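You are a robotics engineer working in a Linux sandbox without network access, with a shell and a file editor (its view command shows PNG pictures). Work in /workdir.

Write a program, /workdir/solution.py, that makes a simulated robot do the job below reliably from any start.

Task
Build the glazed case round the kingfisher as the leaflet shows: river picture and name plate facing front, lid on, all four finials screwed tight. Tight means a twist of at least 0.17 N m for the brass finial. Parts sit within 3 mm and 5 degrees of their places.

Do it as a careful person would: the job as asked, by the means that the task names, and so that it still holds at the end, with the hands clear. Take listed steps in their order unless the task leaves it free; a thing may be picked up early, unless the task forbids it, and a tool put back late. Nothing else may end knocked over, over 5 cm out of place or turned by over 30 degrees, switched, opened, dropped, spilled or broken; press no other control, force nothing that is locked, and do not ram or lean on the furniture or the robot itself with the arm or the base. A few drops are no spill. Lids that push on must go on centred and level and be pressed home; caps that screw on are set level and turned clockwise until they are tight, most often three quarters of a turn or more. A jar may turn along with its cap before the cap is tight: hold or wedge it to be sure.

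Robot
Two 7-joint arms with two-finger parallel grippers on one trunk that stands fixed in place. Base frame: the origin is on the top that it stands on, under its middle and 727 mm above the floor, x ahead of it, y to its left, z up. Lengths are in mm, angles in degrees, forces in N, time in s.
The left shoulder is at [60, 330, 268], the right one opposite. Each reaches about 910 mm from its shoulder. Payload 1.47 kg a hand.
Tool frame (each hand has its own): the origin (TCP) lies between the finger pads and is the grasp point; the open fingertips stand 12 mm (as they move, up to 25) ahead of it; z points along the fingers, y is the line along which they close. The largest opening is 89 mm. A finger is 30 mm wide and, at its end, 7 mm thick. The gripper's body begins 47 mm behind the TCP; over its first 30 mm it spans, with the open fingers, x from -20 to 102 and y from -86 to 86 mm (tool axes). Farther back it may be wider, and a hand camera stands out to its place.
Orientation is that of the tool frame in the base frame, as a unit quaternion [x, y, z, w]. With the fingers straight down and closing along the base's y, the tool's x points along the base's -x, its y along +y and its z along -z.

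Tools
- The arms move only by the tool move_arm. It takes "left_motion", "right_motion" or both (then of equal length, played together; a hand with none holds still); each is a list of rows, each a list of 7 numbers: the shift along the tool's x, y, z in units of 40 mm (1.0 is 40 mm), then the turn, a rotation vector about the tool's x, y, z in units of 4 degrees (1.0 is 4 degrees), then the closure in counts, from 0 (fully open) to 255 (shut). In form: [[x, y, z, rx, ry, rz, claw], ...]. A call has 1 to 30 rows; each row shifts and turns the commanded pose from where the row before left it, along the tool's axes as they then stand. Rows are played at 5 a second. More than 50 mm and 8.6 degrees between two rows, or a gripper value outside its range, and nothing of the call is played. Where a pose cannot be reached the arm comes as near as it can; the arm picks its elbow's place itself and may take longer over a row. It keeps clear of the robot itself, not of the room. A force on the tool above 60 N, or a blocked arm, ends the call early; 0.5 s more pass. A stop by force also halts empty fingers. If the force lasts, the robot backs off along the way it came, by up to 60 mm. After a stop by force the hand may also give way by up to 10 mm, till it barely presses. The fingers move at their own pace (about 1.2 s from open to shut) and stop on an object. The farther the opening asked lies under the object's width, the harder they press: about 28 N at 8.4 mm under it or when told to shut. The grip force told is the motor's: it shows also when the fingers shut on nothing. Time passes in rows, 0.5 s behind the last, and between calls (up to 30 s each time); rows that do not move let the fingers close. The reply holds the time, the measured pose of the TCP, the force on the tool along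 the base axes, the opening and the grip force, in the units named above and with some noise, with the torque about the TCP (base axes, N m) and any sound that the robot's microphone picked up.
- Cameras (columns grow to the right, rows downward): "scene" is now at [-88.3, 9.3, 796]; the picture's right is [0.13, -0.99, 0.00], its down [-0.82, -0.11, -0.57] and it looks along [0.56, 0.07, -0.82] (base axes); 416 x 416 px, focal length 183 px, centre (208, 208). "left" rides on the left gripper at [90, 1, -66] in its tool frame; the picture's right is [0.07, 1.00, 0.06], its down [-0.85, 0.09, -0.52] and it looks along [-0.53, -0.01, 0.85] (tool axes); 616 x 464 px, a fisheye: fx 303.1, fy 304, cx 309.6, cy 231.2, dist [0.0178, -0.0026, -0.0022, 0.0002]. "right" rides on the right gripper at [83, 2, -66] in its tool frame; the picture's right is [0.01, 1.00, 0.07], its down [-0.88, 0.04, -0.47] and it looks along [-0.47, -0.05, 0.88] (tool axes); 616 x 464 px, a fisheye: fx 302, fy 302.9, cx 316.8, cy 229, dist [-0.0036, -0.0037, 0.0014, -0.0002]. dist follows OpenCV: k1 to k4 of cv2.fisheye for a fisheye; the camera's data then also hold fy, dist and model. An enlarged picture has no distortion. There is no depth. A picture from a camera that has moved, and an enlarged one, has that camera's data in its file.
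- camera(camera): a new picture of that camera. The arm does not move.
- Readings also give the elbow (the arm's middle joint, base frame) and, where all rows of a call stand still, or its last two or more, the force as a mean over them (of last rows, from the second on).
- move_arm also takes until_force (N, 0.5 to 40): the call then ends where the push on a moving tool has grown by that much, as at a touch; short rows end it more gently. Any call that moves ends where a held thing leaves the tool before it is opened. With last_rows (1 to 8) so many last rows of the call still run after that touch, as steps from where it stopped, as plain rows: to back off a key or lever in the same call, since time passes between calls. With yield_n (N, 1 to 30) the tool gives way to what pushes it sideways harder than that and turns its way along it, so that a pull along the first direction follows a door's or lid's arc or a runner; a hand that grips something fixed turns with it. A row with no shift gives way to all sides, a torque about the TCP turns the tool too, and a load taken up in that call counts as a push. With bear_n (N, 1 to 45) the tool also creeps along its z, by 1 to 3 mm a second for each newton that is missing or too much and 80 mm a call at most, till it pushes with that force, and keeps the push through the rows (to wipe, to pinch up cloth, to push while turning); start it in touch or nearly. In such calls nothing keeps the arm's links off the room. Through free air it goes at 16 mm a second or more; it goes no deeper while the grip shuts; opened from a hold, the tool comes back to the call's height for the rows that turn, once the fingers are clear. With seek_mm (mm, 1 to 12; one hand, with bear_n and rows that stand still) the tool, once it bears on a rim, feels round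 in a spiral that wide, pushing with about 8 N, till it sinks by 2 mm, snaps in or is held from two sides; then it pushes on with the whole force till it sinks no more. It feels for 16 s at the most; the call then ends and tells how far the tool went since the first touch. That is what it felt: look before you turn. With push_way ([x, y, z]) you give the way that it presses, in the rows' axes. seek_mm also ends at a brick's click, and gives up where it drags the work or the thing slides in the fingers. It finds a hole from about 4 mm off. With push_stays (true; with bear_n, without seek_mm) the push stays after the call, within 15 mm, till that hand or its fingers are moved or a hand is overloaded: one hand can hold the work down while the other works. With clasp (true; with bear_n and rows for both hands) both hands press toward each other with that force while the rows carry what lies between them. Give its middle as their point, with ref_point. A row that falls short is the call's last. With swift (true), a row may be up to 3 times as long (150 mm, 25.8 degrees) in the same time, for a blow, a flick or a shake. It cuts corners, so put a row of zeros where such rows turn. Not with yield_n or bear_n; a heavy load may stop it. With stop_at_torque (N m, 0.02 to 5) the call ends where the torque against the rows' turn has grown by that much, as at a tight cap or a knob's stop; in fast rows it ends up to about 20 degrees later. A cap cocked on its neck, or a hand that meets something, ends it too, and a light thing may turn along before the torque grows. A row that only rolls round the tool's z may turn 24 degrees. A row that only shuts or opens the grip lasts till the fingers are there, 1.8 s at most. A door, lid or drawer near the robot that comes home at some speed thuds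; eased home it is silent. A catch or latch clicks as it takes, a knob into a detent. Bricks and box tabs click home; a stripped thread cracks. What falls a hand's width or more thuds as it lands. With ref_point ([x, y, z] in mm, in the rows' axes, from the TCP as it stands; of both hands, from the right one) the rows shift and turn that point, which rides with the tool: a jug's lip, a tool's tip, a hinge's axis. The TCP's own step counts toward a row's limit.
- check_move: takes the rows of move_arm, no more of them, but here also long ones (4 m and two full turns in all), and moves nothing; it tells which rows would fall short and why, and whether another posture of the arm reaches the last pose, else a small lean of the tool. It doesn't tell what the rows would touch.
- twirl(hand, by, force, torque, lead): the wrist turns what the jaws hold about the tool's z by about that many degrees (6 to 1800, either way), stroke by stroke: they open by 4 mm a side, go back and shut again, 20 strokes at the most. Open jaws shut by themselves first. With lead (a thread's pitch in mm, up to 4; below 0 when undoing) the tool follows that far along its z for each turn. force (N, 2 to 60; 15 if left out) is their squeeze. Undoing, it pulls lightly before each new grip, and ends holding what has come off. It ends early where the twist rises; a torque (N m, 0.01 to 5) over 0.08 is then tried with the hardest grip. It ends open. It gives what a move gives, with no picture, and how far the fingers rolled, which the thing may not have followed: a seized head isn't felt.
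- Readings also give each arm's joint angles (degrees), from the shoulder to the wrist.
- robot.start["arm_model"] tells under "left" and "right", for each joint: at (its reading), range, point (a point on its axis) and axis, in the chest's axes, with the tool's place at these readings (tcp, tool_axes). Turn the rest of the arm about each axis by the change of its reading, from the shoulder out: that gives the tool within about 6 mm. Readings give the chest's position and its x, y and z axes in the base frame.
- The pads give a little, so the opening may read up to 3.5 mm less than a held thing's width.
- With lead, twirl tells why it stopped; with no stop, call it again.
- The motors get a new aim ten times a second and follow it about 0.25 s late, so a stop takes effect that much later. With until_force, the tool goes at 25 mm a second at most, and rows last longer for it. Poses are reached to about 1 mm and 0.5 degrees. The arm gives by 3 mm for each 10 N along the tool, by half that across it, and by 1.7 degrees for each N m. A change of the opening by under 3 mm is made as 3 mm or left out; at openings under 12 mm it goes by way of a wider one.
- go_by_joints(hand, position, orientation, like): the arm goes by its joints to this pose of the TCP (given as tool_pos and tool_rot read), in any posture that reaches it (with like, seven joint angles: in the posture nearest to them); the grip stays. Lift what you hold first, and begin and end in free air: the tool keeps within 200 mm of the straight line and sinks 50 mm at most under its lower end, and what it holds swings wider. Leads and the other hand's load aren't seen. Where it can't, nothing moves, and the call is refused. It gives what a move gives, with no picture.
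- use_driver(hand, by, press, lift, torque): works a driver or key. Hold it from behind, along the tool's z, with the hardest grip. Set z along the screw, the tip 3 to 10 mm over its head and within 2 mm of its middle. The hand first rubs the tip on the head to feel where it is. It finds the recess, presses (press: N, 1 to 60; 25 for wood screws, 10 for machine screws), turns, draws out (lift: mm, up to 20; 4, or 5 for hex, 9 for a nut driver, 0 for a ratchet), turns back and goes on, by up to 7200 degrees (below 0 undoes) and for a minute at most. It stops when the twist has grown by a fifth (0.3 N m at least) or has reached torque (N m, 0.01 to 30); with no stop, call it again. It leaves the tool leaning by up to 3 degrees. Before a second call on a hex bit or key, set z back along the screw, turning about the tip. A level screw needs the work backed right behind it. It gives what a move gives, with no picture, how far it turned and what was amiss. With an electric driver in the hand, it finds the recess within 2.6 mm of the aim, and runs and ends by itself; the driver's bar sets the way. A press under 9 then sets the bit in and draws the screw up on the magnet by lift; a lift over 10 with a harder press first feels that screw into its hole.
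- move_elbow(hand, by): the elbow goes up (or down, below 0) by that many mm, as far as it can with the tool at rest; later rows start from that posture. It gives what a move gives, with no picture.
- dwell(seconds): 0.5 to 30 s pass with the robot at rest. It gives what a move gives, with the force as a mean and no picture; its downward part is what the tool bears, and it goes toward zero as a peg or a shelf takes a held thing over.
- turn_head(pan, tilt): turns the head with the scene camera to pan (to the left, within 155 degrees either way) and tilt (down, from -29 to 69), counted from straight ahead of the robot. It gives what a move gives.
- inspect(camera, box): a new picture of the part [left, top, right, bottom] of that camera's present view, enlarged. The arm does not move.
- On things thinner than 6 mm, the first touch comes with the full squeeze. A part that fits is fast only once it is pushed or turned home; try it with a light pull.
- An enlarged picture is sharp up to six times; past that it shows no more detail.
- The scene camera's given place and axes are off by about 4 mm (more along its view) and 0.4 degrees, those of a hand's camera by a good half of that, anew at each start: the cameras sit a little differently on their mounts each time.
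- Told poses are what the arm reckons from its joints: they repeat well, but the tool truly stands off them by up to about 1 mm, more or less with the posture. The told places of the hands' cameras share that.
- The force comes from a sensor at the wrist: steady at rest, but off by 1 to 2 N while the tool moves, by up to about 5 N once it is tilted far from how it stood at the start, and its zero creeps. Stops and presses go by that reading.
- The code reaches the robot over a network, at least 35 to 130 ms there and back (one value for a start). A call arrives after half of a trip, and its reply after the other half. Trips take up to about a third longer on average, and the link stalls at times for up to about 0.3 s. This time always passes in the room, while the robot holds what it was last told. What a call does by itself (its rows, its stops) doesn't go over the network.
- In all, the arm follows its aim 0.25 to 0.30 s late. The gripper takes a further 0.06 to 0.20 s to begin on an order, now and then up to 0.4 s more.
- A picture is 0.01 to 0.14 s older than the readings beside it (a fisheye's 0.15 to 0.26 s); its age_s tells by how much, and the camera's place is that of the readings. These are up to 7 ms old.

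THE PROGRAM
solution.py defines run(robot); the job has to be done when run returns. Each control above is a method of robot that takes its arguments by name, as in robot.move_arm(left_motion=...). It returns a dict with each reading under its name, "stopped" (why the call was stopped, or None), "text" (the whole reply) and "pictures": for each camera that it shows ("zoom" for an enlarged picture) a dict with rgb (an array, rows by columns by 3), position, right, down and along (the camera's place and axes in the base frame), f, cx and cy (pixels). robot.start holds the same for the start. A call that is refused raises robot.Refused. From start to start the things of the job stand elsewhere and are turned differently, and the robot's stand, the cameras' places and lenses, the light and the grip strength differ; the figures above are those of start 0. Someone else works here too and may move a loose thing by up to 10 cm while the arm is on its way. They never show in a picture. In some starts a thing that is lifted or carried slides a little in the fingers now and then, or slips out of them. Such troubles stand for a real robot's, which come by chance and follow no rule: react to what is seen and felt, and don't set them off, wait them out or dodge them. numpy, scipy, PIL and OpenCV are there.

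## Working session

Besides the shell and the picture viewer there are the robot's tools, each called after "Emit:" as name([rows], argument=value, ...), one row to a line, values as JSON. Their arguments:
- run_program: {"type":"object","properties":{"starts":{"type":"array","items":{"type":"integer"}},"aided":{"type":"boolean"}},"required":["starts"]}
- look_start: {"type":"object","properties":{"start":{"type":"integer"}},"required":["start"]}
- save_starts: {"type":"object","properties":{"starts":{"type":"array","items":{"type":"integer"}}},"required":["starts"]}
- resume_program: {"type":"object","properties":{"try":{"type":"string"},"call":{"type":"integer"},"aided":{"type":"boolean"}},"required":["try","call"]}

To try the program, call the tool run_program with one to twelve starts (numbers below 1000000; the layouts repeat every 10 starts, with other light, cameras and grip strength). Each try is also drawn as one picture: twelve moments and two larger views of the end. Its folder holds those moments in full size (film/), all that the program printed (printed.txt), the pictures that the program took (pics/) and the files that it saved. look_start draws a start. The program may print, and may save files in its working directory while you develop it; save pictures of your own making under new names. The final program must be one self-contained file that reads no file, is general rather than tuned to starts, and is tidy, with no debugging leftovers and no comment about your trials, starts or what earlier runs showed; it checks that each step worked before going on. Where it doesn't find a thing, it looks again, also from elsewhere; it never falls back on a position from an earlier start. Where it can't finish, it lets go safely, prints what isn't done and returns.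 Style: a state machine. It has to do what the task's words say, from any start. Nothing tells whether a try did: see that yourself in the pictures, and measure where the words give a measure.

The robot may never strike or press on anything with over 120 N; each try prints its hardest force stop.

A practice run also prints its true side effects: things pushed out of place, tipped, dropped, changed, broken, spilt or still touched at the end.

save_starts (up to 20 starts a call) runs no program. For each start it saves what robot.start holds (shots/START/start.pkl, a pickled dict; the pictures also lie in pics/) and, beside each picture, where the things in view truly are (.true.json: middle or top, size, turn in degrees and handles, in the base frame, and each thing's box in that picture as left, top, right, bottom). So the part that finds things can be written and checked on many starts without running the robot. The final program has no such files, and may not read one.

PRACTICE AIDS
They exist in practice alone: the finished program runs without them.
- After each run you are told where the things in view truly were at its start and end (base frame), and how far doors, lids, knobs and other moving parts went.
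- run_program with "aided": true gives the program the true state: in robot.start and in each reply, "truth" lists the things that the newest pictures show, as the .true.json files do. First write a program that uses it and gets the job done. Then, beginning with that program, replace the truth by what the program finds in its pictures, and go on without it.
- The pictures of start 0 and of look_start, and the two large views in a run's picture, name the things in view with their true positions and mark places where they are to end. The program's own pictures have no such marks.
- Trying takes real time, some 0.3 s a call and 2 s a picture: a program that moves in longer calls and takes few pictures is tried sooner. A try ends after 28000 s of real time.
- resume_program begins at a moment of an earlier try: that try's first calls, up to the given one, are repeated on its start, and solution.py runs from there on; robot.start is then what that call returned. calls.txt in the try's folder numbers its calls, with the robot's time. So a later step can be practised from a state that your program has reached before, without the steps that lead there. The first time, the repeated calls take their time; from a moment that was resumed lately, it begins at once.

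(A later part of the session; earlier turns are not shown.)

View /workdir/pics/m.png

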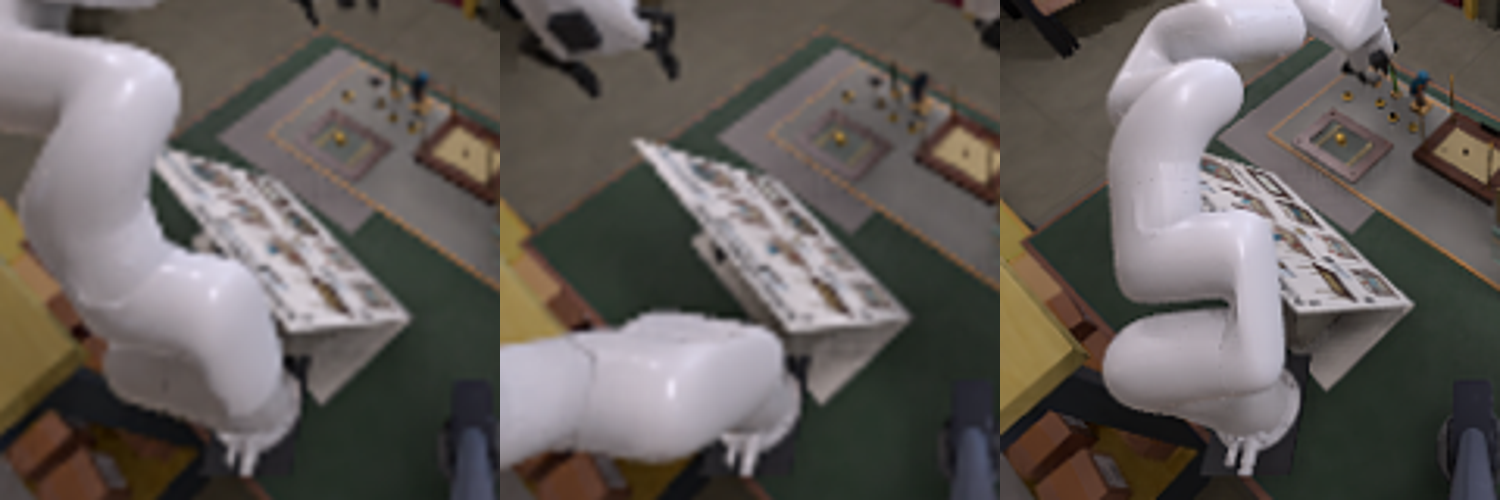

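```bash
cd /workdir && ls && wc -l src/* && cat mk.sh && cat src/a_geometry.py src/b_kit.py
```

```text
dev
lay.py
mk.sh
mkdrop.sh
mont.py
pics
runs
shots
solution.py
src
start0
   206 src/a_geometry.py
   144 src/b_kit.py
   300 src/c_vision.py
   246 src/d_bench.py
   306 src/e_arm.py
   284 src/f_plan.py
   445 src/g_job.py
  1931 total
#!/bin/bash
# mk.sh dev0 | dev1 | final
cat src/*.py > solution.py
[ "$1" = final ] || { echo "SCREW=${1#dev}" >> solution.py; cat dev/hook.py >> solution.py; }
python -c "import solution"
"""Build the glazed case round the kingfisher.

Every part has a solid model whose edges are fitted to pictures of the hand cameras. One hand
fetches a part and holds it over its place, the other looks on from the side, and the part is
lowered by touch. Lengths are in mm, angles in degrees, poses are 4 x 4 matrices in the base frame.
"""
import collections
import contextlib
import copy
import itertools
from dataclasses import dataclass, replace
from functools import cached_property, lru_cache

import cv2
import numpy as np
from scipy.ndimage import grey_dilation
from scipy.optimize import least_squares
from scipy.spatial import ConvexHull
from scipy.spatial.transform import Rotation

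# ---------------------------------------------------------------------------------- geometry

UP = np.array([0.0, 0.0, 1.0])


def pose(position=(0, 0, 0), yaw=0.0, pitch=0.0, roll=0.0):
    matrix = np.eye(4)
    matrix[:3, :3] = Rotation.from_euler("ZYX", [yaw, pitch, roll], degrees=True).as_matrix()
    matrix[:3, 3] = position
    return matrix


def twist(step):
    """The pose of a shift (first three numbers) and a rotation vector (last three)."""
    matrix = np.eye(4)
    matrix[:3, :3] = cv2.Rodrigues(np.radians(np.asarray(step[3:6], float)))[0]
    matrix[:3, 3] = step[:3]
    return matrix


def frame_of(position, y, z):
    matrix = pose(position)
    matrix[:3, :3] = np.c_[np.cross(y, z), y, z]
    return matrix


def fingers_down(position, heading, lean=0.0):
    """A tool pose with the camera's side toward heading; the fingers lean that way by lean."""
    return pose(position, heading, -lean, 180)


def inverse(matrix):
    return np.linalg.inv(matrix)


def apply(matrix, points):
    return np.asarray(points, float) @ matrix[:3, :3].T + matrix[:3, 3]


def shifted(matrix, shift):
    moved = matrix.copy()
    moved[:3, 3] += shift
    return moved


def at_height(matrix, z):
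    return shifted(matrix, UP * (z - matrix[2, 3]))


def heading_of(vector):
    return np.degrees(np.arctan2(vector[1], vector[0]))


def direction(heading):
    return np.array([np.cos(np.radians(heading)), np.sin(np.radians(heading)), 0.0])


def length(vectors):
    return np.linalg.norm(vectors, axis=-1)


def unit(vectors):
    return vectors / np.maximum(length(vectors), 1e-9)[..., None]


def turn_between(a, b):
    """The rotation vector, in the axes of pose a, that turns it into pose b."""
    return Rotation.from_matrix(a[:3, :3].T @ b[:3, :3]).as_rotvec(degrees=True)


def tilt_of(matrix):
    return np.degrees(np.arccos(np.clip(matrix[2, 2], -1, 1)))


def box(half_x, half_y, bottom, top, at=(0, 0)):
    corners = itertools.product((-half_x, half_x), (-half_y, half_y), (bottom, top))
    return np.array(list(corners), float) + (*at, 0)


def lathe(*profile, at=(0, 0), sides=24):
    """The corners of a round solid, from (radius, height) pairs."""
    ring = np.array([direction(360 * k / sides) for k in range(sides)])
    return np.vstack([ring * radius + (*at, z) for radius, z in profile])


def egg(centre, half, pitch=0.0):
    ball = lathe(*[direction(a)[:2] for a in range(-80, 81, 20)], sides=18)
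    return apply(pose(centre, 0, pitch), ball * half)


def hull_edges(hull, spacing=3.0):
    """Samples of a convex solid's edges: rows of point, tangent and the two faces' normals."""
    rows = []
    for face, (corners, neighbours) in enumerate(zip(hull.simplices, hull.neighbors)):
        for opposite, other in enumerate(neighbours):
            normals = hull.equations[[face, other], :3]
            if other > face and normals[0] @ normals[1] < 0.9999:
                a, b = hull.points[np.delete(corners, opposite)]
                count = int(np.ceil(length(b - a) / spacing))
                rows += [[a + (b - a) * (k + 0.5) / count, b - a, *normals] for k in range(count)]
    rows = np.array(rows)
    rows[:, 1] = unit(rows[:, 1])
    return rows


def hull_planes(hull):
    return np.unique(hull.equations.round(5), axis=0)


def hull_skin(hull, spacing=6.0):
    """Points all over a convex solid's faces."""
    points = []
    for a, b, c in hull.points[hull.simplices]:
        count = int(np.ceil(max(length(b - a), length(c - a), length(c - b)) / spacing))
        u, v = np.triu_indices(count + 1)
        points.append(a + np.outer(v - u, b - a) / count + np.outer(u, c - a) / count)
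    points = np.vstack([hull.points] + points)
    return points[np.unique((2 * points / spacing).round(), axis=0, return_index=True)[1]]


def outside(planes, points):
    """How far the points lie outside each of the planes."""
    return points @ planes[:, :3].T + planes[:, 3]


def rim_of(shape, count):
    """So many points on each edge of an upright sheet, in their order round it."""
    corners = shape.high * np.array([(-1, 0, 0), (1, 0, 0), (1, 0, 1), (-1, 0, 1)])
    return np.vstack([np.linspace(a, b, count, endpoint=False) for a, b in zip(corners, np.roll(corners, -1, 0))])


class Shape:
    """A union of convex solids, with holes cut in; blurs are solids with no crisp outline."""

    def __init__(self, solids, cuts=(), blurs=(), scale=1.0, clear=False):
        self.solids, self.cuts, self.blurs = (
            [ConvexHull(np.asarray(points) * scale) for points in group] for group in (solids, cuts, blurs))
        self.clear = clear
        self.planes = [hull_planes(hull) for hull in self.solids + self.blurs]
        self.corners = np.vstack([hull.points for hull in self.solids + self.blurs])
        self.low, self.high = self.corners.min(0), self.corners.max(0)
        self.middle = (self.low + self.high) / 2

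    @cached_property
    def skin(self):
        return np.vstack([hull_skin(hull) for hull in self.solids + self.blurs])

    @cached_property
    def edges(self):
        edges = np.vstack([hull_edges(hull) for hull in self.solids])
        for cut in self.cuts:
            edges = edges[outside(hull_planes(cut), edges[:, 0]).max(1) > 0.01]
        for cut, planes in itertools.product(self.cuts, self.planes):
            rim = hull_edges(cut)
            gaps = outside(planes, rim[:, 0])
            rim[:, 2] = rim[:, 3] = planes[gaps.argmax(1), :3]
            on_one_face = (gaps.max(1) < 0.01) & ((gaps > -0.01).sum(1) == 1)
            edges = np.vstack([edges, rim[on_one_face]])
        return edges[self.gap(edges[:, 0]) > -0.05]

    def gap(self, points):
        """About how far the points lie from the shape; below zero inside it."""
        return np.min([outside(planes, points).max(1) for planes in self.planes], axis=0)

    def hides(self, points, eye, grow=-0.1):
        """Which of the points the shape, grown by so much, hides from the eye."""
        hidden = np.zeros(len(points), bool)
        for planes in self.planes:
            start, end = outside(planes, points) - grow, outside(planes, eye) - grow
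            if not self.clear and end.max() > 0:
                crossing = start / np.where(start == end, 1e-9, start - end)
                enter = np.where(start > end, crossing, 0).max(1)
                leave = np.where(start < end, crossing, 1).min(1)
                hidden |= np.maximum(enter, 0) < np.minimum(leave, 1)
        return hidden

    def outline(self, eye):
        """Points and tangents of the edges that show from the eye."""
        facing = ((eye - self.edges[:, :1]) * self.edges[:, 2:]).sum(2) > 0
        bend = (self.edges[:, 2] * self.edges[:, 3]).sum(1)
        crisp = (bend < 0.75) & (not self.clear) | (bend > 0.9999)
        edges = self.edges[(facing[:, 0] != facing[:, 1]) | (facing[:, 0] & crisp)]
        edges = edges[~self.hides(edges[:, 0], eye)]
        return edges[:, 0], edges[:, 1]


# ---------------------------------------------------------------------------------- the kit
# Sizes are those of a kit of scale 1. The case's frame lies on the tray under the middle of the
# sand; its front, with the slot for the name plate, is toward -y.

RODS = [(85, 52), (85, -52), (-85, -52), (-85, 52)]
WOOD, SAND, PILLAR_TOP, LID_TOP, ROD_TIP = 37.4, 38.0, 168.4, 175.6, 185.6
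ROUND = 10          # the step in which turns of a round part are tried
USUAL_SCALE = 0.95
FINGERTIP = 24.5    # ahead of the TCP
PITCH = 1.0         # of the rods' thread
TIGHT = 0.21        # N m
LOW_DECK = 13.5     # the height of the holders, and of the lid as it is laid out
UPRIGHT = 10        # the most that a part leans that has not fallen


@dataclass(eq=False)
class Kind:
    """A sort of part. Its origin is the middle of the face that it is seated on."""
    name: str
    shape: Shape
    symmetry: int                   # the smallest turn about z that leaves it the same
    tints: dict                     # the colours of its body or its faces, as View.tints tells them
    rest: float = 0.0               # its origin's height over the tray, as laid out
    stand: Shape = None             # the holder that it is laid out on
    seats: list = ()                # its places, in the case's frame
    entry: float = 0.0              # how high over its seat it first meets the case
    thread: float = 0.0             # how much of that way is made by screwing
    grasps: list = ()               # pairs of a tool pose in its own frame and the width between the fingers
    wobble: tuple = (0.5, 4, 0.5)   # how far it may turn in the fingers, about the tool's axes
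    swivel: float = 0.0             # how far the hand comes to lean on it, about its y, if it tips in the fingers
    slack: float = 0.2              # how far the true thing may differ from its shape
    falls: list = ()                # the tilts, and turns about its own z, at which it lies after a fall
    waists: list = ()               # where it is held then: a frame, the width, and the turn from one way to the next
    second_grasps: list = ()        # more grasps for the hand that takes it over
    sheet: bool = False             # whether it is a thin rectangle, which may come to rest in any way
    reversible: bool = False        # whether it is the same upside down
    lettered: bool = False          # whether there is writing on its front
    peg: tuple = None               # the colour of its peg, if only that tells which way up it lies

    @property
    def flat(self):
        return self.shape.high[1] < 4

    def lean(self, grasp):
        """The most that the fingers lean in that grasp, whether or not the part tips between them."""
        return max(180 - tilt_of(pose(pitch=turn) @ grasp) for turn in (0, self.swivel))

    def turned(self, yaw, pitch):
        """A turn about its middle."""
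        return pose(self.shape.middle, yaw, pitch) @ pose(-self.shape.middle)

    def postures(self, decks):
        """Its poses over a point of the tray: as laid out, and as it may lie after a fall on decks of such heights."""
        yield pose(UP * self.rest)
        for deck, (tilt, spin) in itertools.product(decks, self.falls):
            lying = pose(roll=tilt) @ pose(yaw=spin) @ pose(-self.shape.middle)
            yield shifted(lying, UP * (deck - apply(lying, self.shape.corners)[:, 2].min()))


def plinth_shape(scale):
    rods = [lathe((3, 33), (3, ROD_TIP - 1.6), (2, ROD_TIP), at=rod, sides=16) for rod in RODS]
    holes = [lathe((3.4, 30), (3.4, SAND), at=(-42, -12)), lathe((4.4, 30), (4.4, SAND), at=(54, 22)),
             box(6.9, 6.9, 30, SAND, (12, 0)), box(28.9, 3.3, 30, WOOD, (0, -77.1))]
    holes += [box(11.9, 11.9, 33, WOOD, rod) for rod in RODS]
    return Shape([box(108, 80, 8, WOOD, (0, -8)), box(71, 45, WOOD - 0.1, SAND)] + rods, holes, scale=scale)


def part_kinds(scale):
    """The parts, in the leaflet's order."""

    def shape(*solids, **more):
        return Shape(solids, scale=scale, **more)

    def kind(name, form, symmetry, seats, rest, entry, **more):
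        seats = [pose(np.array(seat[:3]) * scale, *seat[3:]) for seat in seats]
        return Kind(name, form, symmetry, seats=seats, rest=rest * scale, entry=entry * scale, **more)

    def waists(width, turn, *heights, pitch=0):
        return [(pose(height * scale * UP, pitch=pitch), width * scale, turn) for height in heights]

    def grasps(width, height, most=24, spins=(0,), offsets=(0,)):
        """With the fingertips at that height of the part; fingers that lean, up to most, rock on their corners."""
        return [(fingers_down((x * scale, 0, height * scale + abs(lean) / 10), spin, lean)
                 @ pose((6 * np.sign(lean), 0, -FINGERTIP)), width * scale)
                for lean in sorted(range(-most, most + 1, 12), key=abs) for spin in spins for x in offsets]

    def pane(name, half, seats, **paint):
        form = shape(box(half, 1.5, 0, 128.8), cuts=[box(half - 1.8, 1.5, 0, 127)], clear=not paint)
        spins = (0, 180) if paint else (0,)
        return kind(name, form, 360 if paint else 180, seats, rest=5.2, entry=PILLAR_TOP - WOOD,
                    tints=paint or dict(top=(-0.18, -0.05)), sheet=True, reversible=not paint,
                    stand=shape(box(35, 14, 0, 23)), grasps=grasps(3, 99, 24, spins),
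                    waists=waists(2 * half, 180, *range(4, 125, 12)),
                    second_grasps=grasps(3, 99, 24, spins, (-36, 36) if paint else ()))

    pebble = shape(lathe((14, 0), (17.3, 3), (17.8, 8), (16.5, 14), (11, 19.5), (3, 21.8)),
                   lathe((1.7, -9), (3, -4), (3, 0), sides=12), cuts=[lathe((0.6, 21), (0.6, 21.8), sides=16)])
    reed = shape(lathe((7.1, 0), (7.4, 3), (7.4, 18.5), (6, 22)), lathe((2.2, -9), (4, -4), (4, 0), sides=12),
                 blurs=[lathe((5.5, 22), (5.5, 91), sides=8)])
    beak = np.r_[apply(pose((-29, 0.9, 96.6), pitch=80), lathe((4.4, 0), sides=12)), [(-56, 0.9, 93.1)]]
    peg = np.r_[box(5.4, 4, -11, 0), box(4, 5.4, -11, 0), box(3.5, 3.5, -14, 0)]
    bird = shape(lathe((13.3, 0), (10.5, 29.5)), peg, egg((-16.1, 0.9, 97.2), (15.2, 13.2, 13.6)), beak,
                 blurs=[np.r_[egg((0, 0, 57), (19, 16, 42), -22), egg((16, 0, 42), (12, 17, 30), -20)]])
    groove = [box(2.1, 2.1, 0, 131, (8.9, 0)), box(2.1, 3.5, 134.995, 135, (8.9, 0))]
    grooves = [apply(pose(yaw=90 * k), cut) for k in range(4) for cut in groove]
    pillar = shape(np.r_[box(11, 11, 1, 134), box(10, 10, 0, 135)], cuts=[lathe((3.8, 0), (3.8, 135))] + grooves)
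    lid = shape(box(100, 67, 0, 6.7), lathe((11.9, 16.5), (11.9, 27.5), (9, 31), (0, 33)),
                cuts=[box(70, 41, 0, 6.7)] + [lathe((4, 0), (4, 6.7), at=rod) for rod in RODS])
    finial = shape(lathe((7.1, 0), (7.1, 3.6)), lathe((12.4, 3.6), (12.4, 12.6), sides=36),
                   lathe((7.8, 12.6), (4.6, 16.1), sides=16), lathe((4.6, 16.1), (6.5, 19.6), (0, 30.6), sides=16),
                   cuts=[lathe((3.2, 0), (3.2, 3))])
    return [
        kind("name plate", shape(box(28.1, 2.5, 0, 29)), 360, [(0, -77.1, 29.2)], rest=5, entry=8.2,
             tints=dict(top=(0, 0), back=(0.1, -0.05)), lettered=True, stand=shape(box(36, 11, 0, 12)),
             grasps=grasps(5, 15, 12, (0, 180), (0, 12, -12)) + grasps(56.2, 13, 36, (90, -90)), wobble=(1, 4, 1.5),
             falls=[(tilt, 0) for tilt in (30, 60, 90)], waists=waists(56.2, 180, 14.5, 6, -2, 23, 31)),
        kind("pebble", pebble, ROUND, [(-42, -12, SAND)], rest=14, entry=9,
             tints=dict(body=(0, 0)), peg=(0.15, -0.28), slack=0.7, stand=shape(box(12, 12, 0, 14)),
             grasps=grasps(35.5, 2.5, 12), wobble=(1.5, 2, 0.1),
             falls=[(36, 0), (140, 0), (180, 0)], waists=waists(35.5, ROUND, 9, 3) + waists(5.6, ROUND, -6.5)),
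        kind("reed tuft", reed, ROUND, [(54, 22, SAND)], rest=14, entry=9,
             tints=dict(body=(-0.15, -0.5)), stand=shape(box(12, 12, 0, 14)), grasps=grasps(14.8, 22),
             falls=[(90, 0)], waists=waists(14.8, ROUND, *range(-6, 80, 12)),
             second_grasps=grasps(14.8, 48, 12) + grasps(14.8, 72, 12)),
        kind("kingfisher", bird, 360, [(12, 0, SAND)], rest=17.6, entry=14,
             tints=dict(body=(-0.55, 0.2)), slack=0.4, stand=shape(box(20, 20, 0, 17.6)),
             grasps=grasps(32.3, 45, 12, (0, 180), (-1,)), wobble=(2.5, 4, 3), swivel=30,
             falls=[(88, spin) for spin in (-30, 0, 30, 150, 180, 210, 270)] + [(72, -45), (72, 225)],
             waists=waists(11.5, 90, -17) + waists(26.6, ROUND, -2) + waists(35.5, ROUND, 57, pitch=-25)),
        kind("pillar", pillar, 90, [(*rod, 33.4) for rod in RODS], rest=0, entry=ROD_TIP - 33.4,
             tints=dict(body=(0.23, -0.08)), reversible=True, stand=shape(box(2, 2, 0, 23)), grasps=grasps(22, 100),
             falls=[(0, 0), (90, 0)], waists=waists(22, 90, *range(7, 130, 20))),
        pane("backdrop", 77.3, [(0, 52, WOOD)], front=(-0.2, 0.17), back=(0.12, -0.2), top=(0.08, -0.13)),
        pane("wide pane", 77.3, [(0, -52, WOOD)]),
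        pane("narrow pane", 44.3, [(85, 0, WOOD, 90), (-85, 0, WOOD, 90)]),
        kind("lid", lid, 180, [(0, 0, PILLAR_TOP)], rest=8.4, entry=ROD_TIP - PILLAR_TOP,
             tints={}, stand=shape(*[box(5, 40, 0, 8, (x, 0)) for x in (-50, 50)]),
             grasps=grasps(23.8, 14, spins=range(0, 180, 15)), wobble=(1, 3, 2), falls=[(0, 0), (12, 0), (12, 90)]),
        kind("finial", finial, ROUND, [(*rod, LID_TOP) for rod in RODS], rest=0, entry=ROD_TIP - LID_TOP, thread=6.5,
             tints=dict(body=(0.18, -0.5)), slack=0.3, grasps=grasps(25.5, 2.7), wobble=(0.5, 1.5, 0.1),
             falls=[(0, 0), (124, 0)], waists=waists(25.5, ROUND, 8, 0, -3), second_grasps=grasps(13, 16, 0)),
    ]
```

```bash
cd /workdir && cat src/e_arm.py
```

```text
# ---------------------------------------------------------------------------------- the robot

WIDEST = 88.9


class Setback(Exception):
    """A step did not work."""


class Blocked(Setback):
    """An arm cannot go the way that was planned."""


def fingertip(opening):
    """How far ahead of the TCP the fingers end; they swing on links."""
    return np.sqrt(55 ** 2 - (opening / 2 - 9) ** 2) - 30.4


@lru_cache(maxsize=None)
def hand_shape(opening):
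    """The gripper and its camera in the tool frame."""
    pad, tip = opening / 2, fingertip(opening)

    def slab(*rows):
        return np.array([(sign * x, y, z) for x, ys, z in rows for y in ys for sign in (-1, 1)])

    finger = [
        slab((12, (pad, pad + 7), tip), (15, (pad, pad + 7), tip - 3), (15, (pad, pad + 7), tip - 43)),
        slab((9, (pad, pad + 13), tip - 7), (9, (pad, pad + 13), tip - 43)),
        slab((17, (pad + 5, pad + 19), tip - 39), (17, (12,), -76), (13, (pad + 35,), tip - 58),
             (13, (59 + 0.3 * opening,), -70), (13, (50,), -100)),
    ]
    body = [
        slab((20, (-30, 30), -47), (25, (-50, 50), -77), (38, (-52, 52), -100), (38, (-52, 52), -150)),
        box(14, 25, -120, -85, (-43, 0)),
        box(18, 15, -85, -48, (86, 1)),
        box(37, 15, -150, -85, (67, 1)),
        lathe((45, -150), (45, -250), sides=8),
    ]
    return Shape(finger + [solid * (1, -1, 1) for solid in finger] + body)


def camera_pose(picture):
    matrix = pose(picture["position"])
    axes = np.column_stack([picture["right"], picture["down"], picture["along"]])
    matrix[:3, :3] = Rotation.from_matrix(axes).as_matrix()
    return matrix


def numbers(values):
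    return [float(value) for value in values]


class Chain:
    """The joints of one arm."""

    STRAIGHTEST = 40    # of the elbow
    INWARD = 10         # the left shoulder would brush the leaflet beside it if it turned farther out

    def __init__(self, model, chest):
        self.zero, self.range = np.array(model["at"]), np.array(model["range"])
        self.points, self.axes = np.array(model["point"]) + chest, unit(np.array(model["axis"]))
        self.tool = pose(np.array(model["tcp"]) + chest)
        self.tool[:3, :3] = np.transpose(model["tool_axes"])
        self.shoulder = self.points[0]

    def forward(self, joints):
        """The tool's pose, and a point and the axis of each joint."""
        turn, shift, points, axes = np.eye(3), np.zeros(3), [], []
        for point, axis, angle in zip(self.points, self.axes, np.radians(joints - self.zero)):
            points.append(turn @ point + shift)
            axes.append(turn @ axis)
            turn = turn @ cv2.Rodrigues(axis * angle)[0]
            shift = points[-1] - turn @ point
        moved = np.eye(4)
        moved[:3, :3], moved[:3, 3] = turn, shift
        return moved @ self.tool, np.array(points), np.array(axes)

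    def solve(self, target, margin=3.0):
        """Joint angles, elbow up and off their limits, that reach the target; or None."""
        joints = np.array([heading_of(target[:3, 3] - self.shoulder) * self.axes[0, 2], 10, 0, 100, 0, 70, 0])
        tool, _, axes = self.forward(joints)
        x, wanted = tool[:3, 1], target[:3, 1]
        joints[6] = np.degrees(np.arctan2(np.cross(x, wanted) @ axes[6], x @ wanted))
        joints = self.converge(joints, target, fixed=2)
        if joints is not None and self.shoulder[1] > 0 and joints[0] < self.INWARD:
            joints[[0, 2]] = self.INWARD, joints[0] - self.INWARD
            joints = self.converge(joints, target, fixed=0)
        if joints is None or joints[3] < self.STRAIGHTEST:
            return None
        return joints if ((joints > self.range[:, 0] + margin) & (joints < self.range[:, 1] - margin)).all() else None

    def converge(self, joints, target, fixed):
        """Move all joints but one till the tool is at the target."""
        free = np.arange(7) != fixed
        for _ in range(30):
            tool, points, axes = self.forward(joints)
            miss = np.r_[target[:3, 3] - tool[:3, 3], 200 * cv2.Rodrigues(target[:3, :3] @ tool[:3, :3].T)[0][:, 0]]
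            if length(miss) < 0.3:
                return (joints + 177) % 360 - 177
            jacobian = np.r_[np.cross(axes, tool[:3, 3] - points).T, 200 * axes.T][:, free]
            step = jacobian.T @ np.linalg.solve(jacobian @ jacobian.T + 25 * np.eye(6), miss)
            joints[free] += np.degrees(step) * min(1, 0.4 / np.abs(step).max())
        return None


class Arm:
    """One arm with its gripper and camera. aim is the pose that it was last told to take."""

    def __init__(self, robot, side, readings):
        self.robot, self.side, self.readings = robot, side, readings
        self.chain = Chain(readings["arm_model"][side], np.array(readings["chest position"]))
        self.sign = np.sign(self.chain.shoulder[1])
        self.bias, self.correction, self.grey = np.zeros(3), np.eye(4), np.zeros(2)
        picture = readings["pictures"][side]
        self.lens = picture["f"], np.array([picture["cx"], picture["cy"]]), np.array(picture["rgb"].shape[1::-1])
        self.mount = inverse(self.tool) @ camera_pose(picture)
        self.aim, self.opening = self.tool, WIDEST
        self.moved = False
        self.other = None

    def read(self, name):
        return np.array(self.readings[f"{self.side}_{name}"], float)

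    @property
    def tool(self):
        matrix = pose(self.read("tool_pos") + self.bias)
        matrix[:3, :3] = Rotation.from_quat(self.read("tool_rot")).as_matrix()
        return matrix

    @property
    def width(self):
        return float(self.read("width"))

    @property
    def holding(self):
        return self.opening == 0 and self.width > 1.0

    def outward(self, point):
        """The heading from the shoulder to a point."""
        return heading_of(point - self.chain.shoulder)

    def call(self, control, **arguments):
        """Work a control; returns why it was stopped, or None."""
        held = self.holding
        try:
            reply = getattr(self.robot, control)(**arguments)
        except self.robot.Refused as refusal:
            raise Blocked(f"{control} was refused: {refusal}") from refusal
        self.readings.update(reply)
        self.moved = control not in ("dwell", "inspect")
        if held and not self.holding and "left the tool" in reply["text"]:
            self.aim = self.tool
            raise Setback("the part slipped out of the fingers")
        return reply["stopped"]

    def play(self, rows, **options):
        claw = 255 * (1 - self.opening / WIDEST)
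        return self.call("move_arm", **{f"{self.side}_motion": [numbers([*row, claw]) for row in rows]}, **options)

    def grip(self, opening):
        if opening != self.opening:
            self.opening = min(opening, WIDEST)
            self.play([np.zeros(6)])

    def glide(self, target, speed=150.0, touch=None):
        """Go straight to the target. With touch (N), returns whether something was met on the way."""
        start = self.aim
        shift, turn = target[:3, 3] - start[:3, 3], turn_between(start, target)
        count = int(np.clip(np.ceil(max(5 * length(shift) / speed, length(turn) / 6)), 1, 30))
        rows = [np.r_[shift @ (start @ twist(np.r_[0, 0, 0, turn * k / count]))[:3, :3] / 40, turn / 4] / count
                for k in range(count)]
        stopped = self.play(rows, **({"until_force": touch} if touch else {}))
        if not stopped:
            self.aim = target
        elif touch and "as much as was asked" in stopped:
            share = np.clip((self.tool[:3, 3] - start[:3, 3]) @ shift / max(shift @ shift, 1e-6), 0, 1)
            self.aim = shifted(start @ twist(np.r_[0, 0, 0, turn * share]), shift * share)
        else:
            self.aim = self.tool
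            raise Setback(stopped)
        if length(self.tool[:3, 3] - self.aim[:3, 3]) > 5 + length(self.read("ft_force")):
            self.aim = self.tool
            raise Blocked("the arm fell short")
        return bool(stopped)

    def trim(self, target):
        """Make up for the joints' friction till the tool stands right over the target."""
        for _ in range(4):
            miss = (target[:3, 3] - self.tool[:3, 3]) * (1, 1, 0)
            if length(miss) < 0.45 or length((self.aim - target)[:2, 3]) > 2:
                return
            self.glide(shifted(self.aim, 0.6 * miss))

    def twirl(self, by):
        """Turn a finial on its thread; returns whether it got tight. The fingers end open."""
        self.opening = WIDEST
        stopped = self.call("twirl", hand=self.side, by=by, lead=PITCH if by > 0 else -PITCH, force=20,
                            torque=TIGHT if by > 0 else 2 * TIGHT)
        self.aim, self.opening = self.tool, self.width
        return "torque asked for" in (stopped or "")

    def raised(self, tool, height):
        tool = at_height(tool, height)
        return self.stretched(tool, apply(tool, FINGERTIP * UP))

    def rise(self, height):
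        if self.aim[2, 3] < height - 1:
            self.glide(self.raised(self.aim, height))

    def swing(self, target, load=(FINGERTIP * UP,), splits=2):
        """Go through free air by the joints, elbow up.

        It goes in stages where the load (tool frame) would dip, and takes a part straight there if it finds no way.
        """
        joints = self.chain.solve(target)
        if joints is None:
            raise Blocked("a pose is out of reach")
        halfway = self.chain.forward((self.read("joint angles") + joints) / 2)[0]
        first, middle, last = (apply(tool, load)[:, 2].min() for tool in (self.aim, halfway, target))
        dip = max(min(first, last) - middle, 0)
        halfway = self.raised(halfway, halfway[2, 3] + dip)
        can_split = splits and self.chain.solve(halfway) is not None
        if dip < 8 or not can_split:
            with contextlib.suppress(*([Blocked] if can_split or self.holding else [])):
                return self.turn_joints(target, joints)
        if not can_split:
            return self.glide(target)
        self.swing(halfway, load, splits - 1)
        return self.swing(target, load, splits - 1)

    def turn_joints(self, target, joints):
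        stopped = self.call("go_by_joints", hand=self.side, position=numbers(target[:3, 3] - self.bias),
                            orientation=numbers(Rotation.from_matrix(target[:3, :3]).as_quat()), like=numbers(joints))
        self.aim = self.tool if stopped else target
        if stopped:
            raise Setback(stopped)

    def stretched(self, tool, pivot):
        """The tool pose, leaned outward about the pivot no more than the arm needs to reach it."""
        frame = pose(pivot, self.outward(pivot))
        leaned = (frame @ pose(pitch=-lean) @ inverse(frame) @ tool for lean in range(0, 25, 6))
        return next((option for option in leaned if self.chain.solve(option) is not None), tool)

    def park(self):
        """Go to a place high up on the arm's own side."""
        place = self.chain.shoulder + (330, 110 * self.sign, 110)
        if length(self.aim[:3, 3] - place) > 5:
            self.swing(fingers_down(place, self.outward(place)))

    def bones(self, joints):
        """Points along the forearm and the hand."""
        tool, points, _ = self.chain.forward(joints)
        line = [points[3], points[5], apply(tool, 20 * UP), apply(tool, self.mount[:3, 3])]
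        return np.vstack([np.linspace(a, b, 8) for a, b in zip(line, line[1:])])

    def vantage(self, point, heading, slant, distance):
        """The tool pose from which the camera sees the point, slant off the vertical toward heading."""
        tool = fingers_down((0, 0, 0), heading, 22 - slant)
        eye = point + distance * pose(yaw=heading, pitch=slant)[:3, 2]
        return shifted(tool, eye - apply(tool, self.mount[:3, 3]))

    def orbit(self, point, count, slants, distance, floor):
        """So many poses that look at the point from as different sides as the arm can reach above floor."""
        poses = [self.vantage(point, self.outward(point) + turn, slant, distance)
                 for turn in range(-150, 151, 30) for slant in slants]
        poses = [tool for tool in poses if tool[2, 3] > floor and self.chain.solve(tool) is not None]
        marks = np.array([apply(tool, [self.mount[:3, 3], (0, 0, -150), (0, 100, 0)]).ravel() for tool in poses])
        chosen = [0] if poses else []
        while 0 < len(chosen) < min(count, len(poses)):
            chosen.append(length(marks[:, None] - marks[chosen]).min(1).argmax())
        return [poses[k] for k in chosen]

    def tour(self, poses, points, fine=False):
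        """Pictures of the points from those of the poses that the arm gets to."""
        views, backward = [], bool(self.read("joint angles")[6] > 0)
        for tool in sorted(poses, key=lambda tool: self.chain.solve(tool)[6], reverse=backward):
            with contextlib.suppress(Setback):
                self.swing(tool)
                views.append(self.look(points, fine=fine))
        self.park()
        return views

    def look(self, points, margin=6.0, fine=False):
        """An enlarged picture that takes in the points, and margin round them; a fine one is made of nine."""
        if self.moved:
            self.call("dwell", seconds=0.6)
        focal, centre, size = self.lens
        local = apply(inverse(self.tool @ self.mount), points)
        pixels = centre + focal * unit(local[:, :2]) * np.arctan2(length(local[:, :2]), local[:, 2])[:, None]
        rim = (focal * margin / length(local))[:, None]
        low, high = np.clip([(pixels - rim).min(0), (pixels + rim).max(0)], centre - 200, centre + (200, 170))
        half = np.clip((high - low).max() / 2, 52, 170)
        middle = np.clip((low + high) / 2, half, size - half)
        picture = self.enlarge(middle, half)
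        if fine:
            steps = np.array(list(itertools.product((-0.64, 0, 0.64), repeat=2)))
            picture = stitch(picture, [self.enlarge(middle + half * step, 0.36 * half) for step in steps])
        hands = [(hand_shape(round(arm.width)), arm.tool) for arm in (self, self.other)]
        return View(picture, shifted(camera_pose(picture), self.bias) @ self.correction, hands, self.grey, self.side)

    def enlarge(self, middle, half):
        self.call("inspect", camera=self.side, box=[int(edge) for edge in np.r_[middle - half, middle + half]])
        return self.readings["pictures"]["zoom"]
```

```bash
cd /workdir && cat src/f_plan.py
```

```text
# ---------------------------------------------------------------------------------- planning

TRANSIT = 290.0     # the least height of the TCP over the tray on the way between two places
GAPE = 12.0         # how much wider than a part the fingers open
BITE = 14.0         # how far the fingers reach over the rim of a fallen pane
STAND_OFF = 110.0   # from how far a hand closes in on a part that the other holds
LOWEST = 33.0       # the least height at which a part is carried
CELL = 5.0          # of height maps


@dataclass
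class Plan:
    """How one hand takes a part and where it brings it."""
    arm: Arm
    part: Part
    grasp: np.ndarray           # the tool's pose in the part's frame
    width: float                # of the part, between the fingers
    home: np.ndarray            # the part's pose where it is taken
    seat: np.ndarray = None     # the part's pose in the case's frame
    relay: "Plan" = None        # in place of a seat: the plan of the hand that takes a fallen part over
    aside: np.ndarray = None    # in place of both: the pose in which a part that is hemmed in is laid down
    cant: float = 0.0           # how much steeper than a fallen pane the fingers come in; it yields as it is lifted

    @property
    def rescue(self):
        return self.seat is None

    @property
    def opening(self):
        cos, sin, _ = direction(abs(self.cant))
        return opening_for(self.width / cos + BITE * sin, self.rescue)

    @property
    def canted(self):
        """The turn from the grasp to the pose in which the fingers shut."""
        hinge = (FINGERTIP - BITE / 2) * UP
        return pose(hinge, roll=self.cant) @ pose(-hinge)


def opening_for(width, rescue=False):
    return min(width + GAPE * (0.65 if rescue else 1), WIDEST)


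def cheapest(options, count=None):
    """Tuples that begin with a cost, in its order."""
    return sorted(options, key=lambda option: option[0])[:count]


def lifted(bench, arm, kind, place, grasp):
    """The tool pose right over that place, high enough for the part in hand to pass over the case."""
    tool = place @ grasp
    hang = tool[2, 3] - apply(place, kind.shape.corners)[:, 2].min()
    rise = UP * (bench.floor + max(TRANSIT, ROD_TIP * bench.scale + 28 + hang) - tool[2, 3])
    return arm.stretched(shifted(tool, rise), place[:3, 3] + rise)


def crowding(arm, tools, opening):
    """How much nearer than the robot allows the hand comes to its own column and to the other arm's shoulder."""
    points = np.vstack([apply(tool, hand_shape(round(opening)).corners) for tool in tools])
    points = points[points[:, 2] < 420, :2]
    return sum(radius - length(points - owner.chain.shoulder[:2]).min(initial=radius)
               for owner, radius in ((arm, 85), (arm.other, 132)))


def strain(arm, way, opening):
    """The cost of a way up from a place, which grows toward the arm's limits; None beyond them."""
    joints = [arm.chain.solve(tool) for tool in way]
    if any(angles is None or abs(angles[6]) > 160 for angles in joints):
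        return None
    bend = max(68 - joints[1][3], 0) / 4 + max(joints[0][3] - 166, 0) / 2
    return abs(joints[0][6]) / 100 + bend + crowding(arm, way, opening)


def holds(shape, grasp, width):
    """Whether the shape lies between the pads in that grasp, and clear of the rest of the hand."""
    x, y, z = (skin := apply(inverse(grasp), shape.skin)).T
    on_pads = (np.abs(x) < 11) & (np.abs(y) > 0.3 * width) & (np.abs(z - fingertip(width) + 16) < 13.5)
    return on_pads.any() and hand_shape(round(width) + 2).gap(skin).min() > -2


def hand_gap(grasp, width, other_grasp, other_width):
    """How near two hands come that hold the same part."""
    points = apply(inverse(grasp) @ other_grasp, hand_shape(round(other_width)).skin)
    return hand_shape(round(width)).gap(points[length(points) < 150]).min()


def meetings(bench, arm, grasp, other_grasp):
    """The costs and poses of a part high over the tray's back in which both hands reach it, each from its side."""
    point, frame = apply(bench.trays[1], (0, 90, TRANSIT + 50)), pose()
    frame[:3, :3] = Rotation.align_vectors([(1, 0, 0)], [(grasp - other_grasp)[:3, 2]])[0].as_matrix()
    for heading, roll in itertools.product((60, 90, 120), range(0, 360, 30)):
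        place = pose(point, -arm.sign * heading, 0, roll) @ frame @ pose(-(grasp + other_grasp)[:3, 3] / 2)
        tools = place @ grasp, place @ other_grasp, place @ other_grasp @ pose(-STAND_OFF * UP)
        if max(tool[2, 2] for tool in tools) < 0.15:
            joints = [owner.chain.solve(tool, 15) for owner, tool in zip((arm, arm.other, arm.other), tools)]
            if all(angles is not None and abs(angles[5]) > 15 for angles in joints):
                yield np.sum(np.abs(joints)[:, [4, 6]] / (90, 150)) + sum(tool[2, 2] for tool in tools), place


def height_map(points, half):
    """The highest of the points over each cell of a square round the origin."""
    heights = np.full((2 * half + 1,) * 2, -1e3)
    np.maximum.at(heights, cell_of(points, half), points[:, 2])
    return heights


def cell_of(points, half):
    return tuple(np.int16(points[..., axis] / CELL + half + 0.5).clip(0, 2 * half) for axis in (0, 1))


def peril(ways):
    """A measure of the harm that a fall does on ways (case's frame); the table ends just in front of the tray."""
    _, y, z = np.moveaxis(np.linspace(ways[:-1], ways[1:], 7)[1::2], -1, 0)
    return (length(np.diff(ways, axis=0)) * (0.05 + np.exp(-(y + 90).clip(0) / (15 + 0.45 * z)).mean(0))).sum(0)


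def low_way(bench, plan):
    """Tool poses that take the part in hand toward its seat in two legs, low and far from the table's edge."""
    arm, back = plan.arm, inverse(bench.case)
    skin = apply(back @ arm.aim @ inverse(plan.grasp), plan.part.kind.shape.skin)
    foot = np.r_[skin[:, :2].mean(0), skin[:, 2].min()]
    belly = height_map(foot - np.r_[skin, apply(back @ arm.aim, hand_shape(round(plan.width)).skin)], 45)
    ground = grey_dilation(height_map(apply(back, bench.obstacles(but=plan.part)), 100), size=5)
    least = (grey_dilation(ground, footprint=belly > -1e3, structure=belly) + 15).clip(max(foot[2], LOWEST))

    def tool_at(point):
        return shifted(arm.aim, bench.case[:3, :3] @ (point - foot))

    def in_reach(spot):
        tools = tool_at(spot), at_height(tool_at(spot), bench.floor + TRANSIT + 35)
        return strain(arm, tools, plan.width) is not None and not crowding(arm, tools, plan.width)

    spots = foot + 35 * np.array(list(itertools.product(range(-14, 15), range(8), [0])))
    spots = np.array([foot] + [spot for spot in spots if abs(spot[0]) < 360 and spot[1] < 160 and in_reach(spot)])
    legs = np.array([least[cell_of(np.linspace(spot, spots, 64), 100)].max(0) for spot in spots])
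    bend, end = np.indices(legs.shape).reshape(2, -1)
    ways = spots[[0 * bend, 0 * bend, bend, bend, end, end, end]]
    ways[1:3, :, 2], ways[3:5, :, 2], ways[5:, :, 2] = legs[0, bend], legs[bend, end], ROD_TIP * bench.scale + 28
    ways[6, :, :2] = plan.seat[:2, 3]
    way = ways[:5, peril(ways).argmin()]
    return [tool_at(point) for before, point in zip(way, way[1:]) if length(point - before) > 3]


class Planner:
    """Chooses the part, arm and grasp for a seat that leave the most room. Shuns blocked (arm, tool pose) pairs."""

    def __init__(self, bench, arms, kind, seat, blocked):
        self.bench, self.arms, self.kind, self.blocked = bench, arms, kind, blocked
        self.turns = [pose(yaw=yaw) for yaw in range(0, 360, kind.symmetry)]
        target, loose = bench.case @ seat, bench.loose(kind)
        in_the_way = [part for part in loose if length((part.place - target)[:2, 3]) < 30]
        self.clouds = {part: bench.obstacles(but=part) for part in in_the_way or loose}
        cloud = next(iter(self.clouds.values()))
        self.puts = [(grasp, width, self.best_turns(target, grasp, opening_for(width), cloud, kind.entry + 20))
                     for grasp, width in [*kind.grasps, *kind.second_grasps]]

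    def plan(self):
        for way in (self.direct, self.relayed, self.aside):
            for _, plan in cheapest(option for part in self.clouds for option in way(part)):
                return plan
        raise Setback(f"no hand can take the {self.kind.name} to its place")

    def costs(self, place, grasp, opening, cloud, stroke, brush=0.0):
        """The cost of that grasp at that place, with each arm that reaches there; it may brush things by so much."""
        tool = place @ grasp
        room = clearance(tool, opening, cloud) + brush if tilt_of(tool) > 128 else 0
        for arm in self.arms if room > 0 else ():
            way = tool, shifted(tool, stroke * UP), lifted(self.bench, arm, self.kind, place, grasp)
            cost, eye = strain(arm, way, opening), arm.mount[:3, 3]
            bans = sum(arm is who and length(apply(where, eye) - apply(tool, eye)) < 40 for who, where in self.blocked)
            if cost is not None:
                yield cost + 60 / (room + 1) + 8 * bans, arm

    def best_turns(self, place, *details):
        """For each arm that reaches there: the cost and the best of the part's like poses."""
        options = cheapest((cost, arm, place @ turn) for turn in self.turns
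                           for cost, arm in self.costs(place @ turn, *details))
        return {arm: (cost, turned) for cost, arm, turned in reversed(options)}

    def direct(self, part):
        """Costs and plans by which one hand takes the part to the seat."""
        bench = self.bench
        for grasp, width, puts in self.puts[:len(self.kind.grasps)]:
            picks = self.best_turns(part.place, grasp, opening_for(width), self.clouds[part], 60) if puts else {}
            for arm, (cost, place) in picks.items():
                lowest = apply(place @ grasp, hand_shape(round(width)).corners)[:, 2].min()
                if arm in puts and (tilt_of(place) < UPRIGHT or lowest > bench.floor + 2):
                    x, y, _ = apply(inverse(bench.case), place[:3, 3])
                    cost += puts[arm][0] + self.kind.lean(grasp) / 8 + length(grasp[:2, 3]) / 12 - y / 30
                    cost += 2 * (arm.sign * x * bench.case[1, 0] < 0)
                    yield cost, Plan(arm, part, grasp, width, place, inverse(bench.case) @ puts[arm][1])

    def clasps(self, part, waist, width, step, brush):
        """Costs and plans by which a hand takes a lying part from above, round that waist."""
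        shape, hand, waist = self.kind.shape, hand_shape(round(width)), part.place @ waist
        ground, cloud = apply(part.place, shape.corners)[:, 2].min(), self.clouds[part]
        cloud, depth = cloud[cloud[:, 2] > ground + 3], min(shape.high[1] + 2, 7)
        for turn, lean in itertools.product(range(0, 360, step), range(-36, 37, 9)):
            across = waist[:3, :3] @ direction(turn)
            if abs(across[2]) < np.sin(np.radians(min(step / 2, 35))):
                tool = frame_of(waist[:3, 3], across, unit(across * across[2] - UP))
                tool = tool @ pose(pitch=lean) @ pose(UP * (depth - fingertip(width)))
                tool = shifted(tool, UP * max(ground - 1 - apply(tool, hand.corners)[:, 2].min(), 0))
                plan = Plan(None, part, inverse(part.place) @ tool, width, part.place)
                if holds(shape, plan.grasp, width):
                    for cost, arm in self.costs(part.place, plan.grasp, plan.opening, cloud, 60, brush):
                        yield cost + abs(lean) / 6, replace(plan, arm=arm)

    def pinches(self, part, point, brush):
        """Costs and plans by which a hand takes a fallen pane by its faces, at that point of its rim."""
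        shape, cloud = self.kind.shape, self.clouds[part]
        inward = unit(np.isclose(point, shape.low) - 1.0 * np.isclose(point, shape.high))
        off_centre = length(np.cross(point - shape.middle, inward))
        for side, cant in itertools.product((-1, 1), range(-48, 49, 12)):
            grasp = frame_of(point + (BITE - FINGERTIP) * inward, (0, side, 0), inward)
            plan = Plan(None, part, grasp, 2 * shape.high[1], part.place, cant=cant)
            hand = apply(part.place @ grasp @ plan.canted, hand_shape(round(plan.opening)).corners)
            if hand[:, 2].min() > self.bench.floor + 1:
                for cost, arm in self.costs(part.place, grasp @ plan.canted, plan.opening, cloud, 60, brush):
                    yield cost + abs(cant) / 12 + off_centre / 20, replace(plan, arm=arm)

    def rescues(self, part, brush=0.0):
        """Costs and plans by which a hand picks up a fallen part: the best few for each way to hold it."""
        ways = [self.clasps(part, *waist, brush) for waist in self.kind.waists if waist[1] < WIDEST - 2]
        ways += [self.pinches(part, point, brush) for point in rim_of(self.kind.shape, 4) if self.kind.sheet]
        return [option for way in ways for option in cheapest(way, 8)]

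    def takers(self, giver):
        """Costs and plans by which the other hand takes the part from the giver's, and on to the seat."""
        arm = giver.arm.other
        for (grasp, width, puts), turn in itertools.product(self.puts, self.turns):
            if arm in puts and (self.kind.symmetry > 90 or abs((turn @ grasp)[:, 1] @ giver.grasp[:, 1]) < 0.09):
                gap = hand_gap(giver.grasp, giver.width, turn @ grasp, width)
                seat = inverse(self.bench.case) @ puts[arm][1] @ inverse(turn)
                if gap > 0.5:
                    cost = puts[arm][0] + self.kind.lean(grasp) / 8 + 8 / gap
                    yield cost, Plan(arm, giver.part, turn @ grasp, width, None, seat)

    def relays(self, givers):
        """The likeliest of the givers' costs and plans, each with the plan of the hand that takes the part over."""
        flip = self.kind.turned(0, 180)
        flipped = [(cost, replace(plan, home=plan.home @ flip, grasp=flip @ plan.grasp)) for cost, plan in givers]
        pairs = [(cost + more, giver, taker) for cost, giver in givers + flipped * self.kind.reversible
                 for more, taker in cheapest(self.takers(giver), 2)]
        for cost, giver, taker in cheapest(pairs, 24):
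            for more, place in cheapest(meetings(self.bench, giver.arm, giver.grasp, taker.grasp), 1):
                yield cost + more, replace(giver, relay=replace(taker, home=place))

    def relayed(self, part):
        """Costs and plans by which one hand picks the part up and the other takes it to the seat."""
        return self.relays(self.rescues(part))

    def aside(self, part):
        """Costs and plans by which a part that is hemmed in is laid on the free felt behind the case."""
        shape, cloud = self.kind.shape, self.clouds[part]
        spot, foot = apply(self.bench.trays[1], (0, 100, 0)), apply(part.place, shape.middle)
        foot[2] = apply(part.place, shape.corners)[:, 2].min()
        places = [pose(spot, yaw) @ pose(-foot) @ part.place for yaw in range(0, 360, 30)]
        rooms = [(shape.gap(apply(inverse(place), cloud)).min(), place) for place in places]
        givers = [(cost, plan) for cost, plan in self.rescues(part, brush=2.5) if not plan.cant]
        for (cost, plan), (room, place) in itertools.product(cheapest(givers, 6), rooms):
            if room > 10 and length(spot - foot) > 30:
                for more, arm in self.costs(place, plan.grasp, plan.opening, cloud, 60):
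                    if arm is plan.arm:
                        yield cost + more - room / 10, replace(plan, aside=place)


def plan_watch(arm, part, point, seated):
    """Where an arm best sees the part in the other hand and the point under it, clear of that hand's way down."""
    worker, options = arm.other, []
    postures = (worker.read("joint angles"), worker.chain.solve(seated))
    bones = np.vstack([worker.bones(joints) for joints in postures if joints is not None])
    back = inverse(worker.tool)
    skin = apply(back @ part.place, part.kind.shape.skin[::3])
    for heading, distance in itertools.product(range(40, 171, 10), (340, 400)):
        tool = arm.vantage(point, arm.sign * heading, 76, distance)
        joints = arm.chain.solve(tool, margin=10)
        if joints is not None and length(arm.bones(joints)[:, None] - bones).min() > 190:
            eye = apply(back @ tool, arm.mount[:3, 3])
            shown = 1 - hand_shape(round(worker.width)).hides(skin, eye).mean()
            options.append((np.sqrt(shown) * (0.5 + min(abs(unit(eye)[1]), 0.8)) - distance / 4000, tool))
    return max(options, key=lambda option: option[0], default=(0, None))[1]
```

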